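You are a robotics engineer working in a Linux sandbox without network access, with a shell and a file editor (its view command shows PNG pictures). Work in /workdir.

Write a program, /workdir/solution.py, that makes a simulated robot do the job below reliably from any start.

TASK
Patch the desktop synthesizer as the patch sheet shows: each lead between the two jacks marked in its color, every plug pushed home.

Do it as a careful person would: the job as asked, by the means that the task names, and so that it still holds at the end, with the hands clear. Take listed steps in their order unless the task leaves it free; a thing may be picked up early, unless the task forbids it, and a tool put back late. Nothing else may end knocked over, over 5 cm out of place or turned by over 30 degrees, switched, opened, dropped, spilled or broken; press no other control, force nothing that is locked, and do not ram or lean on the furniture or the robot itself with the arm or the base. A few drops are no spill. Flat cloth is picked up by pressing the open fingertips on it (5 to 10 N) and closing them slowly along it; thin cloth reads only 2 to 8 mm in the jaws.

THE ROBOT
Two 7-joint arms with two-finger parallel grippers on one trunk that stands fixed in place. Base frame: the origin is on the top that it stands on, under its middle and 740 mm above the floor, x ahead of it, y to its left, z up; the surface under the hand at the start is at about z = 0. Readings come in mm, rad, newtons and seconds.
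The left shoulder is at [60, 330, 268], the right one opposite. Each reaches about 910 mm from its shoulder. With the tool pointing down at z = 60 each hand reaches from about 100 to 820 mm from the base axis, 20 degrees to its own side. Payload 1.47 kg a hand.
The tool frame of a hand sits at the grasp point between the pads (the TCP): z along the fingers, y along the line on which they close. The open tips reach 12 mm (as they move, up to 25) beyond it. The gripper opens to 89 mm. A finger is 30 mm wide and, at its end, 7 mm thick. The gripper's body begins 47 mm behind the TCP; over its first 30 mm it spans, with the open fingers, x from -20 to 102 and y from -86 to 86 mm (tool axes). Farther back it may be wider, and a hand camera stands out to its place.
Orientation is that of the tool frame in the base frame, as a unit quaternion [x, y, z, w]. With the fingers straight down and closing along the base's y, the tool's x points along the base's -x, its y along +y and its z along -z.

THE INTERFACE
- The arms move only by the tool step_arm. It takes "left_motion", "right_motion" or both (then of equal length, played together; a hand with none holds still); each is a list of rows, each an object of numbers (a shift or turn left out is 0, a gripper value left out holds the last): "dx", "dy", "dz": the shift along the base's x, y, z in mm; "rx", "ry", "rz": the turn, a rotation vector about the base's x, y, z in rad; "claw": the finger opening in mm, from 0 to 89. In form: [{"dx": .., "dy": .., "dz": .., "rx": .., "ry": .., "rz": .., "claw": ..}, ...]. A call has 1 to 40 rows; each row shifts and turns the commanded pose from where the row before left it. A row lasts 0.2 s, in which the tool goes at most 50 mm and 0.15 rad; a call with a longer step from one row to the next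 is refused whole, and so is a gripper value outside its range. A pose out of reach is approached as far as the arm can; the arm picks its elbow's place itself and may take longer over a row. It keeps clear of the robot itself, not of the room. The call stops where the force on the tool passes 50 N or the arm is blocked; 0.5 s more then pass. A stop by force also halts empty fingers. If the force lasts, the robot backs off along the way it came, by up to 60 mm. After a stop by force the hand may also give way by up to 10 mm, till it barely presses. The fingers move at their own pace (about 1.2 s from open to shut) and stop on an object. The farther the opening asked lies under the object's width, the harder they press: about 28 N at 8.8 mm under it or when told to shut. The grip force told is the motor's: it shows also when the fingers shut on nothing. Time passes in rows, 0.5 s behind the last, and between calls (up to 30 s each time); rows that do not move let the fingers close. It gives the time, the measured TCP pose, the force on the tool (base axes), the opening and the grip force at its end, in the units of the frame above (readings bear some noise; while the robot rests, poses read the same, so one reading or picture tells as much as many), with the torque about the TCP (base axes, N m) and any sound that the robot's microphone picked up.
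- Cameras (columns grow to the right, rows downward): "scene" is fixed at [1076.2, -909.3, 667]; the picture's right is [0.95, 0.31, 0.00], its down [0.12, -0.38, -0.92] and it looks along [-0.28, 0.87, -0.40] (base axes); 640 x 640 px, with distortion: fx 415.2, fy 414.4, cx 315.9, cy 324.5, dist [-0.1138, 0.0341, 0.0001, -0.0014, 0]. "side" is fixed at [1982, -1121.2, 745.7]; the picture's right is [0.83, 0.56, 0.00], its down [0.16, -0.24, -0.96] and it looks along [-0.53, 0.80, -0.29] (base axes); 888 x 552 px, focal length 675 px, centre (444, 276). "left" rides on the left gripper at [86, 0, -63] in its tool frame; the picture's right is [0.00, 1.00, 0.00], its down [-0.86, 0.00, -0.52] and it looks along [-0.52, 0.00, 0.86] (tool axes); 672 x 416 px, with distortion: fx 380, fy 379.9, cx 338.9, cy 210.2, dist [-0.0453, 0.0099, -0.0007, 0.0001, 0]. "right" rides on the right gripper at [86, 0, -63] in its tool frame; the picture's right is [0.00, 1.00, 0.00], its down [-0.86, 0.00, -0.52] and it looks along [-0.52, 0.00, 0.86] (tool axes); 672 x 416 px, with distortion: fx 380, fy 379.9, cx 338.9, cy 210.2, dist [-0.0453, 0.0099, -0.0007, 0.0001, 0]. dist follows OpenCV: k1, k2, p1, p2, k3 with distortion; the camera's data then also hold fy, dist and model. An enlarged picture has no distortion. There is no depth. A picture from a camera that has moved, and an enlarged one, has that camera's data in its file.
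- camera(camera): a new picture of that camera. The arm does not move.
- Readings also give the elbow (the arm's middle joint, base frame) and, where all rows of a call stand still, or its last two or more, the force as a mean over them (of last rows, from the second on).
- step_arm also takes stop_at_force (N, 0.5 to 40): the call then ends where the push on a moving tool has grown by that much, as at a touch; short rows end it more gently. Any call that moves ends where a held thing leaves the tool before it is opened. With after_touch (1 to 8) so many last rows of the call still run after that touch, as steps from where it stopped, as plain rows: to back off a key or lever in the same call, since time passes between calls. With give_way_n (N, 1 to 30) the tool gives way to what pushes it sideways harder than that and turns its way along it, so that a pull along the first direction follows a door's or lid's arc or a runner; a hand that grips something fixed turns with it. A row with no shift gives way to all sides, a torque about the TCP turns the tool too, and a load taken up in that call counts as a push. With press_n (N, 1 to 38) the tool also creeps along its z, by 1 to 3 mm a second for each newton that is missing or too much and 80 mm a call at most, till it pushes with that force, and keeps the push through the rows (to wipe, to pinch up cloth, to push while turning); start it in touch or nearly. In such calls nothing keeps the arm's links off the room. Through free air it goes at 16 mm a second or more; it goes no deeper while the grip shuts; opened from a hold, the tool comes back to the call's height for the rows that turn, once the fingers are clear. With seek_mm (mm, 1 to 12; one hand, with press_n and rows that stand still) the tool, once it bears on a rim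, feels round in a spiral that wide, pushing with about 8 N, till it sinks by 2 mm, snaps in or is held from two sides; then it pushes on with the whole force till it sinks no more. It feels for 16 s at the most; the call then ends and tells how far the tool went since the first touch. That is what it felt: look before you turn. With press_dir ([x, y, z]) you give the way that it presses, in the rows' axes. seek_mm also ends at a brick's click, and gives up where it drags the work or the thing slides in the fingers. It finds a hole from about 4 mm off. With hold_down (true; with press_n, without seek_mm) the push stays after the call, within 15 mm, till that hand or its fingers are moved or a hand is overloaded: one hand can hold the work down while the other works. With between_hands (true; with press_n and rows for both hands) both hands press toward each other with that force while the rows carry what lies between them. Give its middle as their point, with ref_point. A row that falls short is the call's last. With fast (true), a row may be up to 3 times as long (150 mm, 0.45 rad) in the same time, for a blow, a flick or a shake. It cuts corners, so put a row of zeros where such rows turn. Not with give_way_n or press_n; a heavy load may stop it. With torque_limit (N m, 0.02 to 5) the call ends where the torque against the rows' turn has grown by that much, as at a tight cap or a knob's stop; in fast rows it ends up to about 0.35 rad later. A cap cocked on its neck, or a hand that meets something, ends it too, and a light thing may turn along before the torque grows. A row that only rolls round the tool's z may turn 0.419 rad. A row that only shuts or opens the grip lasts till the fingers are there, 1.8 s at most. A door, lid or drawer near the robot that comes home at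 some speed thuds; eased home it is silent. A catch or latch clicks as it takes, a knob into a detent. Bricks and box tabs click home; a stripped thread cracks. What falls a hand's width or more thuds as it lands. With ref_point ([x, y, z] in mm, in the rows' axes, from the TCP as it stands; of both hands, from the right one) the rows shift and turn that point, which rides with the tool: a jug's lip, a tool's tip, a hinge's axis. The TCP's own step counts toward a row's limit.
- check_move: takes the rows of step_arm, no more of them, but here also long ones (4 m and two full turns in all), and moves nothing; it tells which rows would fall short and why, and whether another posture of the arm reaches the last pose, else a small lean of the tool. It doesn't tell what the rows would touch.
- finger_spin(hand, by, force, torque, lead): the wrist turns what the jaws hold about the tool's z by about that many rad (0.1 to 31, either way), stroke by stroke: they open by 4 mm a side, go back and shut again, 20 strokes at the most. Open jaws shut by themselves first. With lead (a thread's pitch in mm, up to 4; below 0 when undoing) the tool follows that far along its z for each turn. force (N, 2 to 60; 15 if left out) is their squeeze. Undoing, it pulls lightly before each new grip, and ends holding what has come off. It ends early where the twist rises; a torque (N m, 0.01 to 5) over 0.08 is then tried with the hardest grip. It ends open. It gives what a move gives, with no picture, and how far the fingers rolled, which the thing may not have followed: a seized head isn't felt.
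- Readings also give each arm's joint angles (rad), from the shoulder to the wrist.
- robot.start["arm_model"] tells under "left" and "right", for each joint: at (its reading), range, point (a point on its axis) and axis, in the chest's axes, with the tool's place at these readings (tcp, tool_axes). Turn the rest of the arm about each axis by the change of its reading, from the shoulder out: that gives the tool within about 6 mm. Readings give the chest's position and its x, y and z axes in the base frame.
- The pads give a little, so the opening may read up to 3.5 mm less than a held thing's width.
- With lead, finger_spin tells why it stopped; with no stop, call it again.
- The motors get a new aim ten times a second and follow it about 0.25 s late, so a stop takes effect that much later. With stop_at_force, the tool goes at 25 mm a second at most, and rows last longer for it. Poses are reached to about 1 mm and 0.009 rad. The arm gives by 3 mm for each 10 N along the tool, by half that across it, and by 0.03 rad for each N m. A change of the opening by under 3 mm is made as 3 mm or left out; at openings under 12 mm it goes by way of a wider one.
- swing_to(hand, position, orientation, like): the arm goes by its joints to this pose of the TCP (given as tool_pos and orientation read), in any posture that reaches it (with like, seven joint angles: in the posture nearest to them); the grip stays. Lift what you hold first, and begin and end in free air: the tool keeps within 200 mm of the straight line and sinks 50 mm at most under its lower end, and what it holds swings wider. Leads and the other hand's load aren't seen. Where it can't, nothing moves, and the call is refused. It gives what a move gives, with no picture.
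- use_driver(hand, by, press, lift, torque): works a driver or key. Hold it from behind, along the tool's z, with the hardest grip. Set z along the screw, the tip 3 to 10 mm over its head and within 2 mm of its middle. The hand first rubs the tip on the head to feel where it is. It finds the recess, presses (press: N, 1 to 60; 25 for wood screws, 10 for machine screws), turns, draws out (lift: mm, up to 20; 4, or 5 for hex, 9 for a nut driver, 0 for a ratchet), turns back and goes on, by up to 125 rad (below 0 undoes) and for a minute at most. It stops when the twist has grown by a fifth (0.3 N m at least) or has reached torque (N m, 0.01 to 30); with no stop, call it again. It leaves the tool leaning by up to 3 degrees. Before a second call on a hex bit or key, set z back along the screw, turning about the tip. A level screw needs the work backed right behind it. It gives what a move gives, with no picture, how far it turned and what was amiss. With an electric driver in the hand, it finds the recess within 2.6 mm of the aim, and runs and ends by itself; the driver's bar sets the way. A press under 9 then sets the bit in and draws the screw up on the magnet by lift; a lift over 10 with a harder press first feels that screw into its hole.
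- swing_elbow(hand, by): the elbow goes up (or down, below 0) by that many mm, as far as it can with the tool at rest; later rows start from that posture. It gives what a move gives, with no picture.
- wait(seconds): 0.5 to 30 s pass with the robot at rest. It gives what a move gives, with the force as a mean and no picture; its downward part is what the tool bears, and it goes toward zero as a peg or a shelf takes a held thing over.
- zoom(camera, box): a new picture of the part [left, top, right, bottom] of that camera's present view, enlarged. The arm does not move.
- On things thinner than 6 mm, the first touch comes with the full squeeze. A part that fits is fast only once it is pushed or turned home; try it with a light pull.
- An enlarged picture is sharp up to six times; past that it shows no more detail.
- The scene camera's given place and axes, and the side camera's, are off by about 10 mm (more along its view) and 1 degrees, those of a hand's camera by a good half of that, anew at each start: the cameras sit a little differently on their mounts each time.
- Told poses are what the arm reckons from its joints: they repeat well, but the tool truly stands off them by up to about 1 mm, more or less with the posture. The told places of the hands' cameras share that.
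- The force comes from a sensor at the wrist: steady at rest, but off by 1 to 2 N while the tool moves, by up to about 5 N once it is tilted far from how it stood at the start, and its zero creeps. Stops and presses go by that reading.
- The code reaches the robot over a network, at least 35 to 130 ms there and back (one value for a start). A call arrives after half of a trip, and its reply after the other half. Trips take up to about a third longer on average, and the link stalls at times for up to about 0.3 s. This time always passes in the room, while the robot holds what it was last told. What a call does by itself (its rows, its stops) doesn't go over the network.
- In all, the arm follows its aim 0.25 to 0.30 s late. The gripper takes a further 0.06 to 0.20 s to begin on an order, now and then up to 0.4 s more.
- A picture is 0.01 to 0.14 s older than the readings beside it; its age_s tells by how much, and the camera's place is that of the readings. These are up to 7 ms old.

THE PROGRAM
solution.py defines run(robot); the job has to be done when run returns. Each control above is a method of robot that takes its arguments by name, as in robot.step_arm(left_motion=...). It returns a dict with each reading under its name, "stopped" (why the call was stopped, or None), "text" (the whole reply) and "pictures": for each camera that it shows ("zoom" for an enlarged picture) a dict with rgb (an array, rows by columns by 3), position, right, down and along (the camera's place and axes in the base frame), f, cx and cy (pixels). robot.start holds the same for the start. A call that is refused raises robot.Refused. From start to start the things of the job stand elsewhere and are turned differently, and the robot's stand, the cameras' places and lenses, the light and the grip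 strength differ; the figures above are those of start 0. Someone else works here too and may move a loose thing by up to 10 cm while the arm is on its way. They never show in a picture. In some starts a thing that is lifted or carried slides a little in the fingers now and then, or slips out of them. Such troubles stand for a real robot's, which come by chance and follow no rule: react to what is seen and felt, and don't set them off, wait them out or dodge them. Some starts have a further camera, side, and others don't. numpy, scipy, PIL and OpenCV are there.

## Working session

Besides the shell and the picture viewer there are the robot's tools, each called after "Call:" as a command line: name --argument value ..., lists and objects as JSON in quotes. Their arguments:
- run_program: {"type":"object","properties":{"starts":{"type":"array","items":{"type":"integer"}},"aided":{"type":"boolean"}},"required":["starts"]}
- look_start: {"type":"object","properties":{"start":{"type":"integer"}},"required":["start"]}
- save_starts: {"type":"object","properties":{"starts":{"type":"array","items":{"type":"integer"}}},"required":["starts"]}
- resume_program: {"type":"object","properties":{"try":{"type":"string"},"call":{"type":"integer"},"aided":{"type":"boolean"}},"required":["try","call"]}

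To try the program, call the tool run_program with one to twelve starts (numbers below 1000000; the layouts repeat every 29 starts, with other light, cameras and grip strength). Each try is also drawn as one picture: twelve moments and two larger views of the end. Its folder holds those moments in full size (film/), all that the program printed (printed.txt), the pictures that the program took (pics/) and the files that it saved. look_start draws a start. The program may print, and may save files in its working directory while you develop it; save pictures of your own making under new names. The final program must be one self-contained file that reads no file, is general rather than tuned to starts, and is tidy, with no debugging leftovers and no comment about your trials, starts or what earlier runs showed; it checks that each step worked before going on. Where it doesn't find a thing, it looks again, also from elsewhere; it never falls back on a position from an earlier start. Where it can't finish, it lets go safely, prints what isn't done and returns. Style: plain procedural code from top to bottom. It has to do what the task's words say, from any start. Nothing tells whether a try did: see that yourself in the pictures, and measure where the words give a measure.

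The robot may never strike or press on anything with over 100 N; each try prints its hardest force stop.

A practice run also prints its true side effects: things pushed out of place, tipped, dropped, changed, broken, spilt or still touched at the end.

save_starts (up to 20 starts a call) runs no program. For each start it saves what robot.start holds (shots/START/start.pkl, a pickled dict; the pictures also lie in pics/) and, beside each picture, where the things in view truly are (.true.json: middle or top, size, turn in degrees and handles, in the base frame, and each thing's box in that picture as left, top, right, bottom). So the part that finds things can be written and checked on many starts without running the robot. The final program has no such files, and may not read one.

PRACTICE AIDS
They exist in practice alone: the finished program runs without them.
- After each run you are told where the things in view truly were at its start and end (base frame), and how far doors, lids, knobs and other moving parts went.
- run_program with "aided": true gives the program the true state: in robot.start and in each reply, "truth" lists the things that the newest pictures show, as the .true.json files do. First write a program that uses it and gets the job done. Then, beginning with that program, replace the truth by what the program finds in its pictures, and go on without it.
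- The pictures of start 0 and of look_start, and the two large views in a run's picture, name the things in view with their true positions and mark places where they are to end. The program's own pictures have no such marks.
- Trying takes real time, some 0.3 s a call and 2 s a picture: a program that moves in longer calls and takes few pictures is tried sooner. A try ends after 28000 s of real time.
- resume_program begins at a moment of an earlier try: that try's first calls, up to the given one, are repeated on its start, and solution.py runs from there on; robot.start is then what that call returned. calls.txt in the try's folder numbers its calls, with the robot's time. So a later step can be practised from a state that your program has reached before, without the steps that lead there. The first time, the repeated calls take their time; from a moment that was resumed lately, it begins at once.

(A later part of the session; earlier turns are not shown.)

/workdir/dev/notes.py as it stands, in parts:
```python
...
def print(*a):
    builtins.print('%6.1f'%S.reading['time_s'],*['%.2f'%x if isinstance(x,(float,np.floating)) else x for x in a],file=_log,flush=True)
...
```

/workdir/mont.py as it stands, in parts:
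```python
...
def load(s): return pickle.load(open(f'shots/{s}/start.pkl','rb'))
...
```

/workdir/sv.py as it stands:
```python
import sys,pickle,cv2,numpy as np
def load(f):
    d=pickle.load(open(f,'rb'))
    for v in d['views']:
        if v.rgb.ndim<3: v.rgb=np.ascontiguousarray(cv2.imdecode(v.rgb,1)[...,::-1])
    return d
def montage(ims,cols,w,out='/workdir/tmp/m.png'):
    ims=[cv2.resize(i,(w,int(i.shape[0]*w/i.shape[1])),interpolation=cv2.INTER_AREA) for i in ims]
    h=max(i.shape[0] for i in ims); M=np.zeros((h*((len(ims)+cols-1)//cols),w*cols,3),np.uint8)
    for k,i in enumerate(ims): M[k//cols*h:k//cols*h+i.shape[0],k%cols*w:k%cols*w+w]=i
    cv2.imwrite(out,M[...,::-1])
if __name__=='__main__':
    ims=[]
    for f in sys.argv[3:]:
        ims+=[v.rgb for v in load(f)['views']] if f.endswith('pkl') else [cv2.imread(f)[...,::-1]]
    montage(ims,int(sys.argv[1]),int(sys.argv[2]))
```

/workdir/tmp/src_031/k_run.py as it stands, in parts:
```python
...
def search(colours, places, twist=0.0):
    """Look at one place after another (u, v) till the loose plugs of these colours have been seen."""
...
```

```bash
cd /workdir && cat src/e_synth.py src/d_cam.py; ls runs/031_start300/pics | wc -l; grep -n -E ' 148[5-7]\.| 185[2-4]\.' runs/031_start300/calls.txt | cut -c1-150
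```

```text
# ---------------------------------------------------------------- finding the synthesizer

def panel_pattern(pitch):
    """The panel as seen from above, rows from its front to its back."""
    points = grid(np.zeros(3), heading(0), heading(np.pi / 2), SYNTH_HALF[0] + 6, SYNTH_HALF[1] + 6, pitch)
    u, v = points[..., 0], points[..., 1]
    pattern = MODULE_RGB[np.clip((u + 216) // 54, 0, 7).astype(int)]
    pattern[(np.abs(u) > 216) | (np.abs(v) > 72)] = (40, 28, 22)
    pattern[(np.abs(u) > SYNTH_HALF[0]) | (np.abs(v) > SYNTH_HALF[1] + 1)] = (185, 140, 90)
    return pattern.astype(np.float32)


def synth_guesses(views, centre, reach, yaws):
    """Places where the pictures look like the panel, the best first."""
    pitch, found = 4.0, []
    pattern = panel_pattern(pitch)
    blurred = [cv2.GaussianBlur(view.rgb, (0, 0), 1.0) for view in views]
    for yaw in yaws:
        points = grid(np.r_[centre[:2], PANEL_HEIGHT], heading(yaw), heading(yaw + np.pi / 2),
                      reach + SYNTH_HALF[0], reach + SYNTH_HALF[1], pitch)
        score = sum(np.maximum(0, cv2.matchTemplate(sample(view, points, image).astype(np.float32), pattern,
                                                    cv2.TM_CCOEFF_NORMED)) ** 2
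                    for view, image in zip(views, blurred))
        row, column = np.unravel_index(score.argmax(), score.shape)
        found.append((score.max(), frame(points[row + len(pattern) // 2, column + pattern.shape[1] // 2], yaw)))
    guesses = []
    for _, guess in sorted(found, key=lambda item: -item[0]):
        if all(abs(wrap(guess.yaw - g.yaw)) > 0.2 for g in guesses):
            guesses.append(guess)
    return guesses[:4]


def jack_pattern(jack, pitch, blur):
    """A jack from above: hole, nut and a printed ring that stands out from its module."""
    radius = np.linalg.norm(grid(np.zeros(3), heading(0), heading(np.pi / 2), 7.5, 7.5, pitch), axis=-1)
    light = MODULE_RGB[JACK_SLOTS[jack][0]].mean() > 128
    pattern = np.select([radius < 2, radius < 4.3, radius < 6.2], [0, 0.5, 0 if light else 1], 0.8 if light else 0.1)
    return cv2.GaussianBlur(pattern.astype(np.float32), (0, 0), blur / pitch)


def peak_of(score):
    """Row and column of the highest value, to a fraction of a cell; None at the border."""
    row, column = np.unravel_index(score.argmax(), score.shape)
    if not (0 < row < score.shape[0] - 1 and 0 < column < score.shape[1] - 1):
        return None
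    lines = score[row - 1:row + 2, column], score[row, column - 1:column + 2]
    return np.array([row, column]) + [0.5 * (a - c) / (a - 2 * b + c - 1e-9) for a, b, c in lines]


def spot_jacks(view, synth, reach):
    """The pixel of each free jack that shows within reach of where it is expected."""
    grey = cv2.cvtColor(view.rgb, cv2.COLOR_RGB2GRAY).astype(np.float32)
    places, spots, pitch = to_base(synth, JACKS), {}, 0.4
    for jack in set(np.flatnonzero(in_picture(view, places, 8))) - set(S.seated):
        pixel_size = np.linalg.norm(places[jack] - view.told[0]) / view.f
        points = grid(places[jack], synth.axes[:, 0], synth.axes[:, 1], reach + 7.5, reach + 7.5, pitch)
        score = cv2.matchTemplate(sample(view, points, grey), jack_pattern(jack, pitch, 0.3 + 0.6 * pixel_size),
                                  cv2.TM_CCOEFF_NORMED)
        peak = peak_of(score)
        if peak is not None and score.max() > (0.68 if pixel_size > 0.25 else 0.58):
            offset = (peak[::-1] - (len(score) - 1) / 2) * pitch
            spots[jack] = project(view, places[jack] + synth.axes[:, :2] @ offset)
    return spots


def spot_errors(view, spots, synth, mount=None):
    """How far each spotted jack lies from its expected pixel, in mm at the jack."""
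    places = to_base(synth, JACKS[list(spots)])
    size = np.linalg.norm(places - view.told[0], axis=1, keepdims=True) / view.f
    return (project(view, places, mount) - list(spots.values())) * size


def nudged(synth, change):
    return frame(synth.origin + [change[0], change[1], 0], synth.yaw + change[2] / 200)


def fit_synth(view, guess, reaches=(20, 6)):
    """The synthesizer's place that fits the jacks in the picture, and the jacks that agree with it."""
    synth, spots = guess, {}
    for reach in reaches:
        spots = spot_jacks(view, synth, reach)
        if len(spots) < 3:
            return guess, {}
        fit = least_squares(lambda x: spot_errors(view, spots, nudged(synth, x)).ravel(), np.zeros(3), loss="soft_l1")
        synth = nudged(synth, fit.x)
    errors = np.linalg.norm(spot_errors(view, spots, synth), axis=1)
    return synth, {jack: spots[jack] for jack, error in zip(spots, errors) if error < 2.5}


def find_synth(views, centre=(330, 0), reach=300, yaws=np.radians(np.arange(0, 360, 4))):
    """The synthesizer's place and the jacks seen on it, from the picture that shows it best."""
    fits = [fit_synth(view, guess) for guess in synth_guesses(views, centre, reach, yaws) for view in views]
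    return max(fits, key=lambda fit: len(fit[1]))


def calibrate(views):
    """Fit the cameras' mounts and the synthesizer's place to the jacks; each picture's own place is a little unsure."""
    seen = [(view, spots) for view in views for spots in [fit_synth(view, S.synth)[1]] if spots]
    if min(sum(view.hand == hand for view, _ in seen) for hand in HANDS) < 3:
        return False

    def mounts(x):
        return dict(zip(HANDS, x[3:15].reshape(2, 6) * MOUNT_SPREAD))

    def misfit(x):
        synth, mount, own = nudged(S.synth, x), mounts(x), x[15:].reshape(-1, 6) * POSE_SPREAD
        errors = [spot_errors(*pair, synth, mount[pair[0].hand] + shift).ravel() for pair, shift in zip(seen, own)]
        return np.r_[np.arcsinh(np.concatenate(errors) / 0.2), x[3:]]

    fit = least_squares(misfit, np.zeros(15 + 6 * len(seen)))
    S.synth, S.mount = nudged(S.synth, fit.x), mounts(fit.x)
    note("calibrated", len(seen), S.synth.origin, *[np.r_[x[:3], 1000 * x[3:]] for x in S.mount.values()], "own", fit.x[15:].std())
    return np.median(np.abs(fit.fun)) < 1.5

# ---------------------------------------------------------------- cameras

CAMERA_IN_TOOL = np.array([86.0, 0.0, -63.0])
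CAMERA_TILT = np.radians(31.1)
MOUNT_SPREAD = np.array([5, 5, 8, 0.009, 0.009, 0.009])  # how far a camera may sit from its told place
POSE_SPREAD = np.array([0.5, 0.5, 0.5, 0.0015, 0.0015, 0.0015])  # and the hand from its own


def make_view(hand, picture):
    """A picture without distortion, with the camera's told place."""
    rgb, f, centre = picture["rgb"], picture["f"], np.array([picture["cx"], picture["cy"]])
    if "dist" in picture:
        told = np.array([[f, 0, centre[0]], [0, picture["fy"], centre[1]], [0, 0, 1]])
        square = np.array([[f, 0, centre[0]], [0, f, centre[1]], [0, 0, 1]])
        rgb = cv2.undistort(rgb, told, np.array(picture["dist"], float), None, square)
    axes = Rotation.from_matrix(np.c_[picture["right"], picture["down"], picture["along"]]).as_matrix()
    return SimpleNamespace(hand=hand, rgb=rgb, f=f, centre=centre, told=(np.array(picture["position"], float), axes),
                           tool=pose_now(hand))


def camera_pose(view, mount=None):
    """The camera's place, corrected by how it truly sits on its mount."""
    mount = S.mount[view.hand] if mount is None else mount
    position, axes = view.told
    return position + axes @ mount[:3], axes @ turn(mount[3:])


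def project(view, points, mount=None):
    position, axes = camera_pose(view, mount)
    d = (np.asarray(points, float) - position) @ axes
    return view.centre + view.f * d[..., :2] / np.maximum(d[..., 2:], 1e-3)


def ray(view, pixel):
    position, axes = camera_pose(view)
    return position, unit(axes @ np.r_[(np.asarray(pixel) - view.centre) / view.f, 1])


def in_picture(view, points, border=0):
    pixels = project(view, points)
    return ((pixels >= border) & (pixels <= np.array(view.rgb.shape[1::-1]) - 1 - border)).all(-1)


def sample(view, points, image=None):
    """The picture's values at a grid of points in space."""
    pixels = np.clip(project(view, points), -9999, 9999).astype(np.float32)
    return cv2.remap(view.rgb if image is None else image, pixels[..., 0], pixels[..., 1], cv2.INTER_LINEAR,
                     borderMode=cv2.BORDER_REPLICATE)


def grid(origin, across, along, half_across, half_along, pitch):
    """Points on a plane: columns run along 'across', rows along 'along'."""
    a = np.arange(-round(half_across / pitch), round(half_across / pitch) + 1) * pitch
    b = np.arange(-round(half_along / pitch), round(half_along / pitch) + 1) * pitch
    return origin + a[None, :, None] * across + b[:, None, None] * along


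def look(hand):
    command("wait", seconds=0.5)
    view = make_view(hand, S.robot.camera(camera=hand)["pictures"][hand])
    S.lens[hand] = (view.f, view.centre, view.rgb.shape)
    return view


def look_closer(hand, points, border=12):
    """An enlarged picture of the part of the view that holds the points."""
    command("wait", seconds=0.5)
    f, centre, shape = S.lens[hand]
    position, axes = pose_now(hand)
    c, s = np.cos(CAMERA_TILT), np.sin(CAMERA_TILT)
    view = SimpleNamespace(hand=hand, f=f, centre=centre,
                           told=(position + axes @ CAMERA_IN_TOOL, axes @ [[0, -c, -s], [1, 0, 0], [0, -s, c]]))
    pixels, size = project(view, points), np.array(shape[1::-1])
    low = np.clip(pixels.min(0) - border, 0, size - 60)
    high = np.clip(pixels.max(0) + border, low + 60, size)
    box = [int(x) for x in (*low, *high)]
    return make_view(hand, S.robot.zoom(camera=hand, box=box)["pictures"]["zoom"])


def viewpoint(target, yaw, slant, distance):
    """Tool pose whose camera stands toward yaw from the target and looks at it, slant away from straight down."""
    axes = tool_axes(yaw, CAMERA_TILT - slant)
    camera = target + distance * (np.sin(slant) * heading(yaw) + np.cos(slant) * UP)
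    return camera - axes @ CAMERA_IN_TOOL, axes

402
831:831 1485.2 s step_arm
832:832 1486.3 s wait
833:833 1486.4 s zoom
834:834 1487.5 s wait
835:835 1487.6 s camera
836:836 1487.7 s zoom
1051:1051 1852.6 s step_arm
1052:1052 1853.7 s wait
1053:1053 1853.8 s zoom
1054:1054 1854.9 s wait
```

```bash
cd /workdir && cat src/c_move.py src/g_survey.py; sed -n '/^def box_distance/,/^def awkward/p' src/b_arm.py
```

```text
# ---------------------------------------------------------------- moving

def other_hand(hand):
    return HANDS[hand == "left"]


def joints(hand):
    return np.array(S.reading[hand + "_joint angles"], float)


def pose_now(hand):
    return (np.array(S.reading[hand + "_tool_pos"], float),
            Rotation.from_quat(S.reading[hand + "_orientation"]).as_matrix())


def force_now(hand):
    return np.array(S.reading[hand + "_wrist_force"], float)


def command(name, **arguments):
    S.reading = getattr(S.robot, name)(**arguments)
    S.heard |= {sound for sound in ("snap", "pop", "thud") if sound in S.reading["text"].partition("heard")[2]}
    return S.reading


def step_rows(hand, rows, **options):
    """Play rows; tells why they were stopped, or None."""
    for first in range(0, len(rows), 40):
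        if command("step_arm", **{hand + "_motion": rows[first:first + 40]}, **options)["stopped"]:
            return S.reading["stopped"]
    return None


def set_grip(hand, opening):
    step_rows(hand, [{"claw": float(opening)}])


def rows_along(path):
    return [dict(zip(("dx", "dy", "dz", "rx", "ry", "rz"),
                     np.r_[b[0] - a[0], Rotation.from_matrix(b[1] @ a[1].T).as_rotvec()].tolist()))
            for a, b in zip(path, path[1:])]


def glide(hand, poses, step=25.0, **options):
    """Move the tool along straight lines through the poses; tells why it was stopped, or None."""
    path = [pose_now(hand)]
    for pose in poses:
        path += between(path[-1], pose, step, min(0.12, step / 150))
    return step_rows(hand, rows_along(path), **options)


def falls_short(hand, way, ends):
    """Whether the robot itself finds that, after the poses of the way, the hand would not reach all those of the ends."""
    rows = rows_along([pose_now(hand), *way[::len(way) // 36 + 1], *ends])
    try:
        told = S.robot.check_move(**{hand + "_motion": rows})["text"]
    except S.robot.Refused:
        return False
    short = [int(word) for word in told.split("(")[0].replace(",", " ").split() if word.isdigit()]
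    note_if(short, "check", told[-150:])
    return max(short, default=0) > len(rows) - len(ends)


def find_route(arm, start, goal, floor, seed):
    """Joint postures from start to goal with clear straight moves between them (two random trees)."""
    ends = clearance(arm, [start, goal], floor=floor)
    least = min(0.0, ends.min() - 3)

    def clear(a, b):
        count = int(np.abs(b - a).max() / 0.04) + 2
        return clearance(arm, np.linspace(a, b, count), floor=floor).min() >= least

    if clear(start, goal):
        return [goal]
    random = np.random.default_rng(seed)
    low = np.maximum(np.minimum(start, goal) - 1.0, arm.limits[:, 0] + 0.1)
    high = np.minimum(np.maximum(start, goal) + 1.0, arm.limits[:, 1] - 0.1)
    trees = [[[start]], [[goal]]]
    for attempt in range(500):
        grown, met = trees[attempt % 2], trees[1 - attempt % 2]
        aim = random.uniform(low, high)
        branch = min(grown, key=lambda b: np.linalg.norm(b[-1] - aim))
        node = branch[-1] + (aim - branch[-1]) * min(1, 0.7 / np.linalg.norm(aim - branch[-1]))
        if not clear(branch[-1], node):
            continue
        grown.append(branch + [node])
        facing = min(met, key=lambda b: np.linalg.norm(b[-1] - node))
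        if clear(node, facing[-1]):
            route = (grown[-1] + facing[::-1])[::1 - 2 * (attempt % 2)]
            short, at = [], 0
            while at < len(route) - 1:
                at = next(k for k in range(len(route) - 1, at, -1) if k == at + 1 or clear(route[at], route[k]))
                short.append(route[at])
            return short
    return None


def swing(hand, goal):
    """One straight move of the joints, in pieces short enough for swing_to."""
    arm, start = S.arms[hand], joints(hand)
    pieces = int(np.ceil((np.abs(goal - start) / [0.35, 0.28, 0.4, 0.35, 0.5, 0.4, 0.7]).max()))
    for q in np.linspace(start, goal, pieces + 1)[1:]:
        if not (swing_piece(hand, q) or swing_piece(hand, (joints(hand) + q) / 2) and swing_piece(hand, q)):
            pose = tool_pose(arm, q)
            if glide(hand, [pose]) or np.linalg.norm(pose_now(hand)[0] - pose[0]) > 20:
                raise Setback("the arm does not go that way")


def swing_piece(hand, q):
    """Tells whether the robot agreed to go to the posture."""
    position, axes = tool_pose(S.arms[hand], q)
    try:
        command("swing_to", hand=hand, position=position.tolist(),
                orientation=Rotation.from_matrix(axes).as_quat().tolist(), like=q.tolist())
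    except S.robot.Refused:
        note("refused", (10 * joints(hand)).round(), (10 * q).round())
        return False
    if S.reading["stopped"]:
        raise Setback("a swing was stopped: " + S.reading["stopped"])
    return True


def travel(hand, goal, floor=None):
    """Take the empty hand through free air to a posture."""
    for seed in range(3):
        route = find_route(S.arms[hand], joints(hand), goal, floor or S.free_height, seed)
        if route is None:
            continue
        try:
            for q in route:
                swing(hand, q)
            if np.abs(joints(hand) - goal).max() < 0.35:
                return
        except Setback as setback:
            print("Trying another way:", setback)
    raise Setback("no free way for the %s arm" % hand)


def travel_to_pose(hand, pose, floor=None):
    """Take the empty hand to a pose in a comfortable posture near its present one; tells whether there is one."""
    arm = S.arms[hand]
    options = postures(arm, pose, floor=floor or S.free_height)
    if len(options):
        cost = awkwardness(arm, options) + 0.25 * np.linalg.norm(options - joints(hand), axis=1)
        travel(hand, options[cost.argmin()], floor)
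    return len(options) > 0


def park(hand):
    if np.abs(joints(hand) - PARKED).max() > 0.35:
        travel(hand, PARKED)


# ---------------------------------------------------------------- getting to know the table

def survey():
    """Find the synthesizer and the sheet from high above; gives the pictures that showed them."""
    for hand in HANDS:
        position, axes = pose_now(hand)
        if position[2] < 330:
            glide(hand, [(np.r_[position[:2], 335], axes)])
    for x, y, height in ((320, 200, 650), (260, 150, 700), (400, 260, 620)):
        for hand in sorted(HANDS, key=lambda h: abs(pose_now(h)[0][1])):
            travel_to_pose(hand, viewpoint(np.array([x, y if hand == "left" else -y, 0]), 0, 0, height))
        views = [look(hand) for hand in HANDS]
        synth, spots = find_synth(views)
        if len(spots) < 8:
            continue
        S.synth = synth
        score, sheet = find_sheet(views)
        if score > 0.4:
            S.sheet, S.free_height = sheet, ARCH_HEIGHT
            return views
    raise Setback("the synthesizer and its sheet were not found")


def look_from(hand, target, yaw, slant, distance):
    """A list with the picture from that viewpoint, empty where the hand cannot get there."""
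    return [look(hand)] if travel_to_pose(hand, viewpoint(target, yaw, slant, distance)) else []


def look_round(target, twist=0.0):
    """Pictures of a place from three sides, by the hand that has it at a good distance."""
    for hand in sorted(HANDS, key=lambda h: abs(np.linalg.norm(target - foot_of(h)) - 400)):
        park(other_hand(hand))
        outward = yaw_of(target - foot_of(hand)) + twist
        views = [view for yaw in (-0.9, 0, 0.9) for view in look_from(hand, target, outward + yaw, 0.28, 430)]
        if len(views) > 1:
            return views
    return []


def look_nearer(hand):
    """A list with the picture from much nearer along the line of sight, empty where the hand cannot get there."""
    here = station_now(hand)
    sight = pose_now(hand)[1] @ [-np.sin(CAMERA_TILT), 0, np.cos(CAMERA_TILT)]
    near = here._replace(place=here.place + sight * (PANEL_HEIGHT + 65 - here.place[2]) / sight[2])
    if not can_follow(hand, way_through(hand, [here, near])):
        return []
    go_along(hand, [near], 40)
    view = look(hand)
    go_along(hand, [here], 40)
    return [view]


def panel_views(hand, twist, near=False):
    u = np.clip(to_frame(S.synth, [400, foot_of(hand)[1] / 3, 0])[0], -100, 100)
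    target = to_base(S.synth, [u, -24, 0])
    views = []
    for yaw, slant, distance in ((-1.4, 0.5, 380), (-0.5, 0.6, 400), (0.4, 0.25, 360), (1.4, 0.5, 380)):
        seen = look_from(hand, target, yaw_of(target - foot_of(hand)) + yaw + twist, slant, distance)
        views += seen + (look_nearer(hand) if seen and near and slant > 0.4 else [])
    return views


def calibrate_hands():
    """Let each hand look at the panel from several sides, till its camera is known well; gives the pictures."""
    for twist in (0.0, 0.3, -0.3):
        views = []
        for hand in HANDS:
            park(other_hand(hand))
            set_grip(hand, OPENING)
            views += panel_views(hand, twist, near=True)
        if calibrate(views):
            return views
        survey()
    raise Setback("the jacks could not be measured")


def read_patch():
    """Read the sheet until two pictures agree."""
    readings = []
    for hand in HANDS[::-1]:
        park(other_hand(hand))
        for aside, slant in ((0.15, 0.65), (-0.15, 0.55), (0.45, 0.7), (-0.45, 0.7)):
            for view in look_from(hand, on_sheet(S.sheet, 0.0, 255.0), S.sheet.yaw - np.pi / 2 + aside, slant, 420):
                score, sheet = fit_sheet([view], S.sheet)
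                if score < 0.45:
                    score, sheet = find_sheet([view])
                if score < 0.45:
                    continue
                S.sheet, patch = sheet, read_sheet(view, sheet)
                if patch and patch in readings:
                    return patch
                readings.append(patch)
    raise Setback("the sheet could not be read")
def box_distance(points, low, high):
    outside = np.maximum(np.array(low) - points, points - np.array(high))
    return np.linalg.norm(np.maximum(outside, 0), axis=-1) + np.minimum(outside.max(-1), 0)


def sheet_distance(points):
    p = to_frame(S.sheet, points)
    face = p[..., 2] * np.cos(SHEET_LEAN) - p[..., 1] * np.sin(SHEET_LEAN)
    return np.maximum(face, box_distance(p, (-SHEET_HALF_WIDTH, -4, -50),
                                         (SHEET_HALF_WIDTH, SHEET_DEPTH, SHEET_HEIGHT))) - 6


def room_at(points):
    """Distance from points to the nearest thing that stands on the table."""
    posts = np.array(MAST_SPHERES, float)
    room = (pair_distances(points, posts[:, :3]) - posts[:, 3]).min(-1)
    if S.synth is not None:
        p = to_frame(S.synth, points)
        room = np.minimum(room, box_distance(p, (*-SYNTH_HALF, -99), (*SYNTH_HALF, 0)))
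        from_middle = np.abs(p[..., 0] + 189 - 54 * np.clip((p[..., 0] + 216) // 54, 0, 7))
        from_knob = np.hypot(from_middle - 13, p[..., 1] - KNOB_V) - KNOB_RADIUS
        room = np.minimum(room, np.maximum(from_knob, p[..., 2] - KNOB_HEIGHT) - 1)
        for jack in S.seated:
            room = np.minimum(room, box_distance(p, JACKS[jack], JACKS[jack] + 32 * UP) - 6.5)
    return room if S.sheet is None else np.minimum(room, sheet_distance(points))


def clearance(arm, q, other=None, floor=0.0):
    """Room left round the arm in each posture, with the other arm as it stands or in the posture given."""
    centres = sphere_centres(arm, q)[:, arm.moving]
    link, radius = arm.link[arm.moving], arm.radius[arm.moving]
    lowest = np.select([link == 7, link > 2], [floor, max(floor, CLUTTER_HEIGHT)], 0)
    room = np.minimum(centres[..., 2] - lowest, room_at(centres)) - arm.padded[arm.moving]
    other_arm = S.arms[other_hand(arm.hand)]
    others = sphere_centres(other_arm, joints(other_arm.hand) if other is None else other)[0]
    apart = (pair_distances(centres, others) - other_arm.radius - 4).min(-1)
    far = link >= 5
    column = pair_distances(centres[:, far], arm.centres[~arm.moving]) - arm.radius[~arm.moving]
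    apart[:, far] = np.minimum(apart[:, far], column.min(-1))
    for outer, inner in ((far, link <= 2), (link == 7, (link == 3) | (link == 4))):
        own = pair_distances(centres[:, outer], centres[:, inner]) - radius[inner]
        apart[:, outer] = np.minimum(apart[:, outer], own.min(-1))
    return np.minimum(room, apart - arm.shy[arm.moving]).min(1)


def limit_margin(arm, q):
    return np.minimum(q - arm.limits[:, 0], arm.limits[:, 1] - q).min(-1)


def first_guesses(arm, positions, count):
    """Postures to start solving from: count different ones for each run of positions."""
    seeds = np.random.default_rng(0).uniform([-1.3, -0.6, -1.3, 0.9, -0.8, 0.5, 0], [1.3, 1.0, 1.3, 2.7, 0.8, 2.0, 0], (count, 7))
    seeds[:, 6] = np.linspace(-2.6, 2.6, count)
    seeds = np.tile(seeds, (len(positions) // count, 1))
    seeds[:, 0] += yaw_of(positions - arm.points[0]) * np.sign(arm.axes[0, 2])
    return seeds


def postures(arm, pose, other=None, floor=0.0, count=48):
    """Clear, elbow-up postures that reach the pose, the roomiest first."""
    q, reached = solve_joints(arm, first_guesses(arm, np.tile(pose[0], (count, 1)), count), pose, 30)
    q = q[reached & (limit_margin(arm, q) > 0.12) & (q[:, 5] > 0.2)]
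    if len(q):
        q = q[clearance(arm, q, other, floor) > 0]
    return q[np.argsort(awkwardness(arm, q))] if len(q) else q


def awkwardness(arm, q):
```

```bash
cd /workdir && ls runs/031_start300/pics | head -3; ls runs/031_start300/pics | tail -3; python3 - <<'E'
import re,glob
for s,t in ((300,1486.4),(300,1853.8),(303,1877)):
    L=[l.split() for l in open(f'/workdir/runs/031_start{s}/calls.txt')]
    P=[l for l in L if len(l)>3 and l[3] in('zoom','camera')]
    k=min(range(len(P)),key=lambda k:abs(float(P[k][1])-t)); print(s,len(P),k,P[k])
E
```

```text
000_left.json
000_left.png
000_right.json
984_zoom.png
987_zoom.json
987_zoom.png
300 197 91 ['833', '1486.4', 's', 'zoom']
300 197 122 ['1053', '1853.8', 's', 'zoom']
303 271 116 ['1040', '1877.6', 's', 'zoom']
```

```bash
cd /workdir && ls runs/031_start300/pics/{83[2-6],105[2-6]}_*png runs/031_start303/pics/104[0-2]_*png; python3 sv.py 4 480 runs/031_start300/pics/{833,835,1053,1055}_*png runs/031_start303/pics/104[02]_*png
```

```text
ls: cannot access 'runs/031_start300/pics/83[2-6]_*png': No such file or directory
ls: cannot access 'runs/031_start300/pics/105[2-6]_*png': No such file or directory
ls: cannot access 'runs/031_start303/pics/104[0-2]_*png': No such file or directory
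[ WARN:0@0.008] global loadsave.cpp:275 findDecoder imread_('runs/031_start300/pics/833_*png'): can't open/read file: check file path/integrity
Traceback (most recent call last):
  File "/workdir/sv.py", line 15, in <module>
    ims+=[v.rgb for v in load(f)['views']] if f.endswith('pkl') else [cv2.imread(f)[...,::-1]]
                                                                      ~~~~~~~~~~~~~^^^^^^^^^^
TypeError: 'NoneType' object is not subscriptable
```

View /workdir/tmp/m.png

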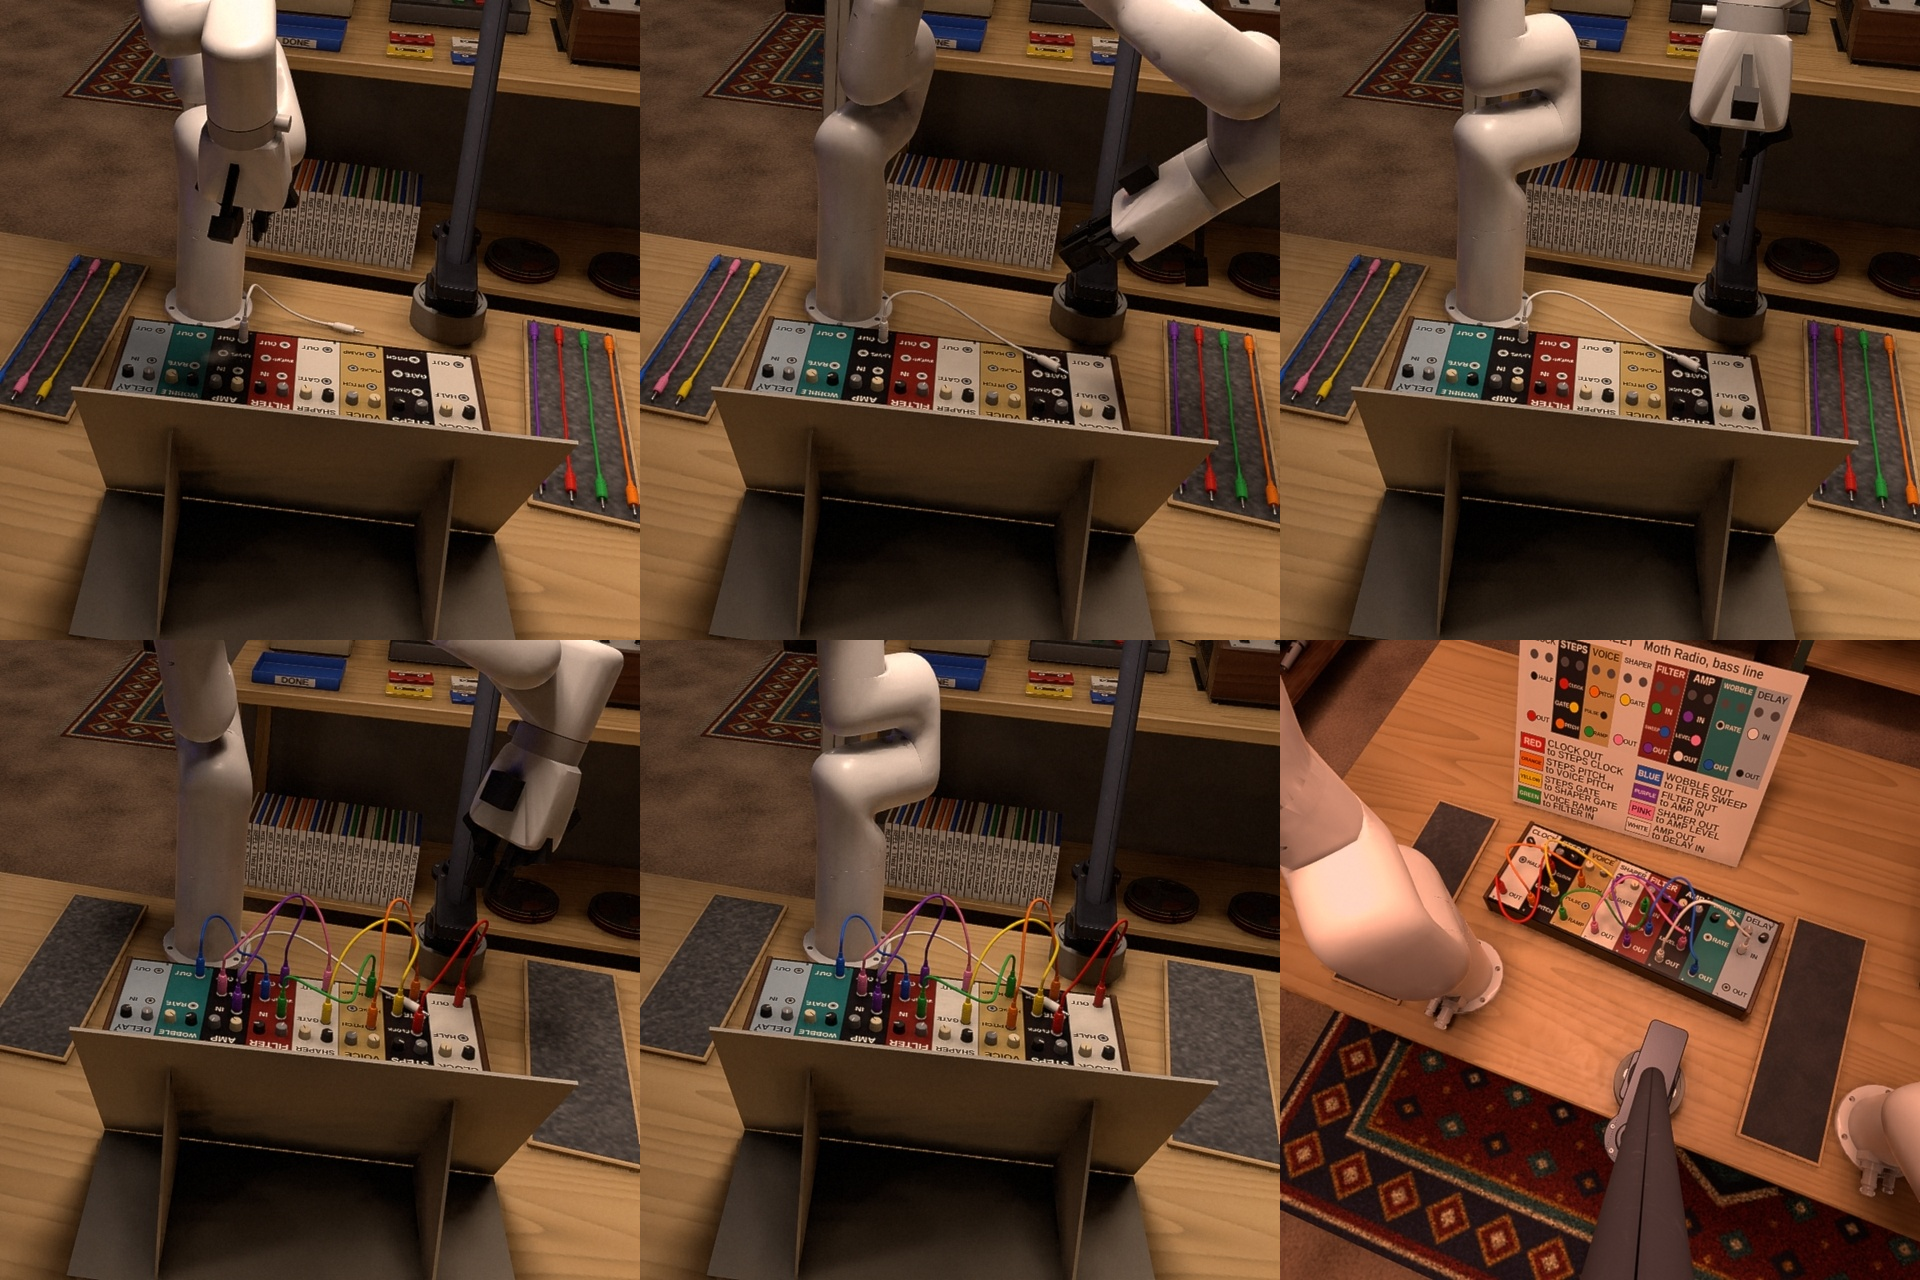

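```bash
cd /workdir && cat > tmp/pic.py <<'E'
import sys,glob,os
def pics(run,t0,t1):
    L=[l.split() for l in open(f'/workdir/runs/{run}/calls.txt')]
    P=[float(l[1]) for l in L if len(l)>3 and l[3] in('zoom','camera')]
    F=sorted((f for f in glob.glob(f'/workdir/runs/{run}/pics/*.png') if not os.path.basename(f).startswith('000_')),key=lambda f:int(os.path.basename(f).split('_')[0]))
    assert len(F)==len(P),(len(F),len(P))
    return [f for f,t in zip(F,P) if t0<=t<=t1]
if __name__=='__main__': print(*pics(sys.argv[1],float(sys.argv[2]),float(sys.argv[3])))
E
python3 sv.py 3 520 $(python3 tmp/pic.py 031_start300 1486 1487.65) $(python3 tmp/pic.py 031_start300 1853 1855.05 | cut -d' ' -f1,2) $(python3 tmp/pic.py 031_start303 1877 1879 | cut -d' ' -f1,2) && echo ok
```

```text
ok
```

View /workdir/tmp/m.png

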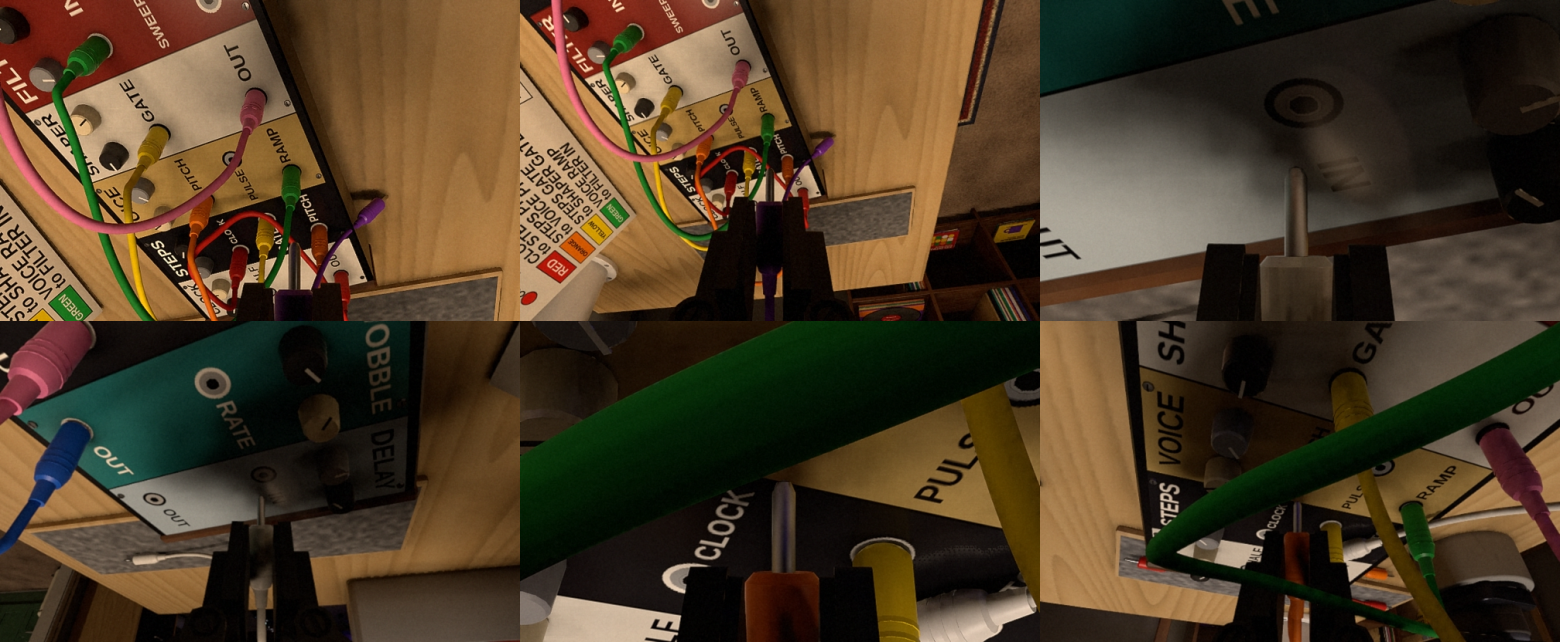

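```bash
cd /workdir && cat tmp/common.py; sed -n '815,840p' runs/031_start300/calls.txt | tr '\n' ';'; echo; python3 - <<'E'
import json,re,glob,numpy as np,sys
sys.path.insert(0,'tmp'); from pic import pics
for f in pics('031_start300',1486,1487.65): print(json.load(open(f[:-3]+'json'))['position'])
O=[]
for f in glob.glob('runs/031_start*/log.txt'):
    for l in open(f):
        if 'hole offset' in l:
            O.append([float(x) for x in re.search(r'\[(.*)\]',l).group(1).split()[:2]]+[int(l.split()[-1])])
O=np.array(O); d=np.hypot(O[:,0],O[:,1]); print(len(O),np.percentile(d,[50,75,90,97,100]),(O[:,2]>1).sum())
E
sed -n '1,75p' src/b_arm.py; sed -n '/^def awkward/,$p' src/b_arm.py
```

```text
import sys; sys.path.insert(0,'/workdir')
import pickle,time,glob,os,json,numpy as np,cv2
import solution as m
from sv import load,montage
from types import SimpleNamespace as NS
np.set_printoptions(precision=1,suppress=True,linewidth=170)
S=m.S
def restore(f):
    d=load(f)
    S.synth,S.sheet,S.mount,S.seated,S.lens,S.lying,S.patch,S.reading=[d[k] for k in('synth','sheet','mount','seated','lens','lying','patch','reading')]
    S.table=d['table']
    S.colour_table={h:{c:t.astype(np.float32) for c,t in T.items()} for h,T in pickle.load(open(os.path.dirname(f)+'/tables.pkl','rb')).items()}
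    return d
815 1425.5 s step_arm;816 1426.6 s wait;817 1426.7 s zoom;818 1436.3 s swing_to;819 1437.5 s swing_to;820 1438.7 s swing_to;821 1438.8 s check_move;822 1438.9 s check_move;823 1441.8 s step_arm;824 1442.8 s wait;825 1444.9 s step_arm;826 1446.1 s step_arm;827 1462.5 s step_arm;828 1473.1 s step_arm;829 1475.7 s wait;830 1484.2 s step_arm;831 1485.2 s step_arm;832 1486.3 s wait;833 1486.4 s zoom;834 1487.5 s wait;835 1487.6 s camera;836 1487.7 s zoom;837 1493.0 s step_arm;838 1494.2 s step_arm;839 1495.6 s swing_to;840 1496.9 s swing_to;
[547.7, 100.6, 277.9]
[547.7, 100.6, 277.9]
222 [0.55210095 0.85440037 1.17046999 1.43178211 1.80277564] 2

# ---------------------------------------------------------------- arm model

def make_arm(start, hand):
    """The arm's joint axes and its covering spheres, for all joints at zero."""
    model = start["arm_model"][hand]
    chest_axes, chest = np.array(start["chest axes"], float), np.array(start["chest position"], float)
    arm = SimpleNamespace(hand=hand, limits=np.array(model["range"]),
                          points=np.array(model["point"]) @ chest_axes + chest,
                          axes=unit(np.array(model["axis"]) @ chest_axes))
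    turns, shifts = link_frames(arm, -np.array(model["at"]))
    turns, shifts = turns[0], shifts[0]
    arm.points = np.einsum("kij,kj->ki", turns[:7], arm.points) + shifts[:7]
    arm.axes = np.einsum("kij,kj->ki", turns[:7], arm.axes)
    arm.tcp = turns[7] @ (np.array(model["tcp"]) @ chest_axes + chest) + shifts[7]
    arm.tool = Rotation.from_matrix(turns[7] @ (np.array(model["tool_axes"]) @ chest_axes).T).as_matrix()
    mirror = np.array([1, 1 if hand == "right" else -1, 1])
    spheres = []
    for link, a, b, radius in ARM_CAPSULES:
        count = int(np.ceil(np.linalg.norm(np.subtract(b, a)) / 40)) + 1
        margin = LINK_MARGIN if link > 2 else GRIPPER_MARGIN
        spheres += [(link, *(arm.points[0] + mirror * p), radius, margin, 0) for p in np.linspace(a, b, count)]
    for group, margin in ((GRIPPER_SPHERES, GRIPPER_MARGIN), (FINGER_SPHERES, 0)):
        spheres += [(7, *(arm.tcp + arm.tool @ s[:3]), s[3], margin, FINGER_SWEEP * (s[1] != 0)) for s in group]
    spheres = np.array(spheres)
    arm.link, arm.centres = spheres[:, 0].astype(int), spheres[:, 1:4]
    arm.radius = spheres[:, 4]
    arm.padded, arm.shy = arm.radius + spheres[:, 5], arm.radius + spheres[:, 6] + SELF_MARGIN
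    arm.moving = (arm.link > 1) | (np.linalg.norm((arm.centres - arm.points[0])[:, :2], axis=1) > 30)
    return arm


def link_frames(arm, q):
    """Turns and shifts of the base and the seven links, for each row of joint angles."""
    q = np.atleast_2d(q)
    cross = np.cross(np.eye(3), arm.axes[:, None])
    joint = (np.eye(3) + np.sin(q)[..., None, None] * cross + (1 - np.cos(q))[..., None, None] * (cross @ cross))
    turns, shifts = np.empty((len(q), 8, 3, 3)), np.zeros((len(q), 8, 3))
    turns[:, 0] = np.eye(3)
    for k in range(7):
        turns[:, k + 1] = turns[:, k] @ joint[:, k]
        shifts[:, k + 1] = shifts[:, k] + (turns[:, k] - turns[:, k + 1]) @ arm.points[k]
    return turns, shifts


def tool_pose(arm, q):
    turns, shifts = link_frames(arm, q)
    return turns[0, 7] @ arm.tcp + shifts[0, 7], turns[0, 7] @ arm.tool


def solve_joints(arm, q, pose, rounds):
    """Least joint motion from each row of q to the pose; also tells which rows got there."""
    q = np.array(np.atleast_2d(q), float)
    for left in range(rounds, -1, -1):
        turns, shifts = link_frames(arm, q)
        tcp = turns[:, 7] @ arm.tcp + shifts[:, 7]
        spin = Rotation.from_matrix(pose[1] @ (turns[:, 7] @ arm.tool).transpose(0, 2, 1)).as_rotvec()
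        error = np.c_[(pose[0] - tcp) / 300, spin]
        if left == 0 or np.abs(error).max() < 1e-3:
            return q, np.abs(error).max(1) < 4e-3
        axes = np.einsum("nkij,kj->nki", turns[:, :7], arm.axes)
        points = np.einsum("nkij,kj->nki", turns[:, :7], arm.points) + shifts[:, :7]
        jacobian = np.concatenate([np.cross(axes, tcp[:, None] - points) / 300, axes], 2)
        gram = jacobian.transpose(0, 2, 1) @ jacobian + 1e-4 * np.eye(6)
        step = (jacobian @ np.linalg.solve(gram, error[..., None]))[..., 0]
        step *= np.minimum(1, 0.35 / (np.abs(step).max(1, keepdims=True) + 1e-9))
        q = np.clip(q + step, arm.limits[:, 0], arm.limits[:, 1])


def sphere_centres(arm, q):
    turns, shifts = link_frames(arm, q)
    return np.einsum("nkij,kj->nki", turns[:, arm.link], arm.centres) + shifts[:, arm.link]


def pair_distances(a, b):
def awkwardness(arm, q):
    """Grows as the elbow hangs, the shoulder turns to the front, or a joint nears a limit or a singular pose."""
    turns, shifts = link_frames(arm, q)
    elbow = turns[:, 3] @ arm.points[3] + shifts[:, 3]
    return (np.interp(limit_margin(arm, q), (0, 0.15, 0.7), (4, 1.1, 0)) + (560 - elbow[:, 2]) / 300
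            + np.maximum(0, 0.6 - np.abs(q[:, 5])) * 2 + 0.1 * q[:, 4] ** 2 + 0.03 * q[:, 2] ** 2
            + np.maximum(0, 0.3 - q[:, 0]) * 0.5)
```

```bash
cd /workdir && grep -c ' check ' runs/03[01]_*/log.txt | grep -v ':0'; grep -B3 'no free way' runs/031_*/log.txt | cut -c15-150 | grep -v '^$'; grep -c refused runs/031_*/log.txt | cut -c15- | tr '\n' ' '; awk '$2>=2055 && $2<=2081' runs/031_start303/calls.txt | tr '\n' ';'
```

```text
runs/031_start303/log.txt:2
294/log.txt- 641.4     press 2.17 [-1.6  1.1 14. ] True
294/log.txt- 651.5   == orange 3 real 1128 cpu 55
294/log.txt- 651.5   plan orange r j4 0.8 t55 r0 yaw -40 H 225 
294/log.txt: 675.3 The orange lead: no free way for the right arm
295/log.txt- 473.3     press 0.08 [-1.7  2.1 14.7] True
295/log.txt- 484.1   == red 2 real 901 cpu 46
295/log.txt- 484.1   plan orange r j5 3.1 t54 r0 yaw 20 H 345 rest [-200 -178  -41] -120
295/log.txt: 509.5 The orange lead: no free way for the right arm
298/log.txt-1017.7   plan purple r j13 3.5 t55 r0 yaw 20 H 345 rest [ -68 -157  -41] -130
298/log.txt-1027.9   seen 0.90 [-305.7   71.7  -34.9] yaw 94 dip -4 off 2 
298/log.txt-1027.9   plan purple r j13 4.6 t66 r0 yaw 20 H 345 rest [ -68 -157  -41] -130
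298/log.txt:1036.0 The purple lead: no free way for the right arm
300/log.txt- 595.5     press 4.13 [ 1.5  1.  16.7] True
300/log.txt- 606.5   == orange 4 real 1138 cpu 55
300/log.txt- 606.5   plan yellow l j8 3.4 t55 r0 yaw 160 H 345 rest [ 100 -157  -41] -50
300/log.txt: 632.5 The yellow lead: no free way for the left arm
303/log.txt-2898.3   refused [20. -7.  1. 24.  1. 13. -5.] [21. -7. -0. 24.  1. 12. -4.]
303/log.txt-2898.3   refused [20. -7.  1. 24.  1. 13. -5.] [21. -7.  0. 24.  1. 12. -5.]
303/log.txt-2899.3 Trying another way: the arm does not go that way
303/log.txt:2899.3 The white lead: no free way for the left arm
307/log.txt-2265.2 The white lead: the pin did not find the jack
307/log.txt-2265.2   == fail_white 15 real 4456 cpu 125
307/log.txt-2289.8   plan white l j18 0.9 t55 r-13 yaw -80 H 135 
307/log.txt:2297.2 The white lead: no free way for the left arm
290/log.txt:0 291/log.txt:0 292/log.txt:0 293/log.txt:6 294/log.txt:0 295/log.txt:0 298/log.txt:0 300/log.txt:0 302/log.txt:6 303/log.txt:10 307/log.txt:0 312/log.txt:0 1125 2055.0 s wait;1126 2055.1 s zoom;1127 2055.5 s check_move;1128 2055.6 s check_move;1129 2059.1 s step_arm;1130 2060.2 s wait;1131 2061.0 s step_arm;1132 2061.8 s step_arm;1133 2062.7 s step_arm;1134 2063.5 s step_arm;1135 2066.2 s step_arm;1136 2067.0 s step_arm;1137 2067.9 s step_arm;1138 2068.7 s step_arm;1139 2069.5 s step_arm;1140 2070.8 s step_arm;1141 2072.0 s step_arm;1142 2074.9 s step_arm;1143 2075.7 s step_arm;1144 2076.6 s step_arm;1145 2077.4 s step_arm;1146 2078.2 s step_arm;1147 2079.5 s step_arm;1148 2080.7 s step_arm;1149 2080.8 s zoom;
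```

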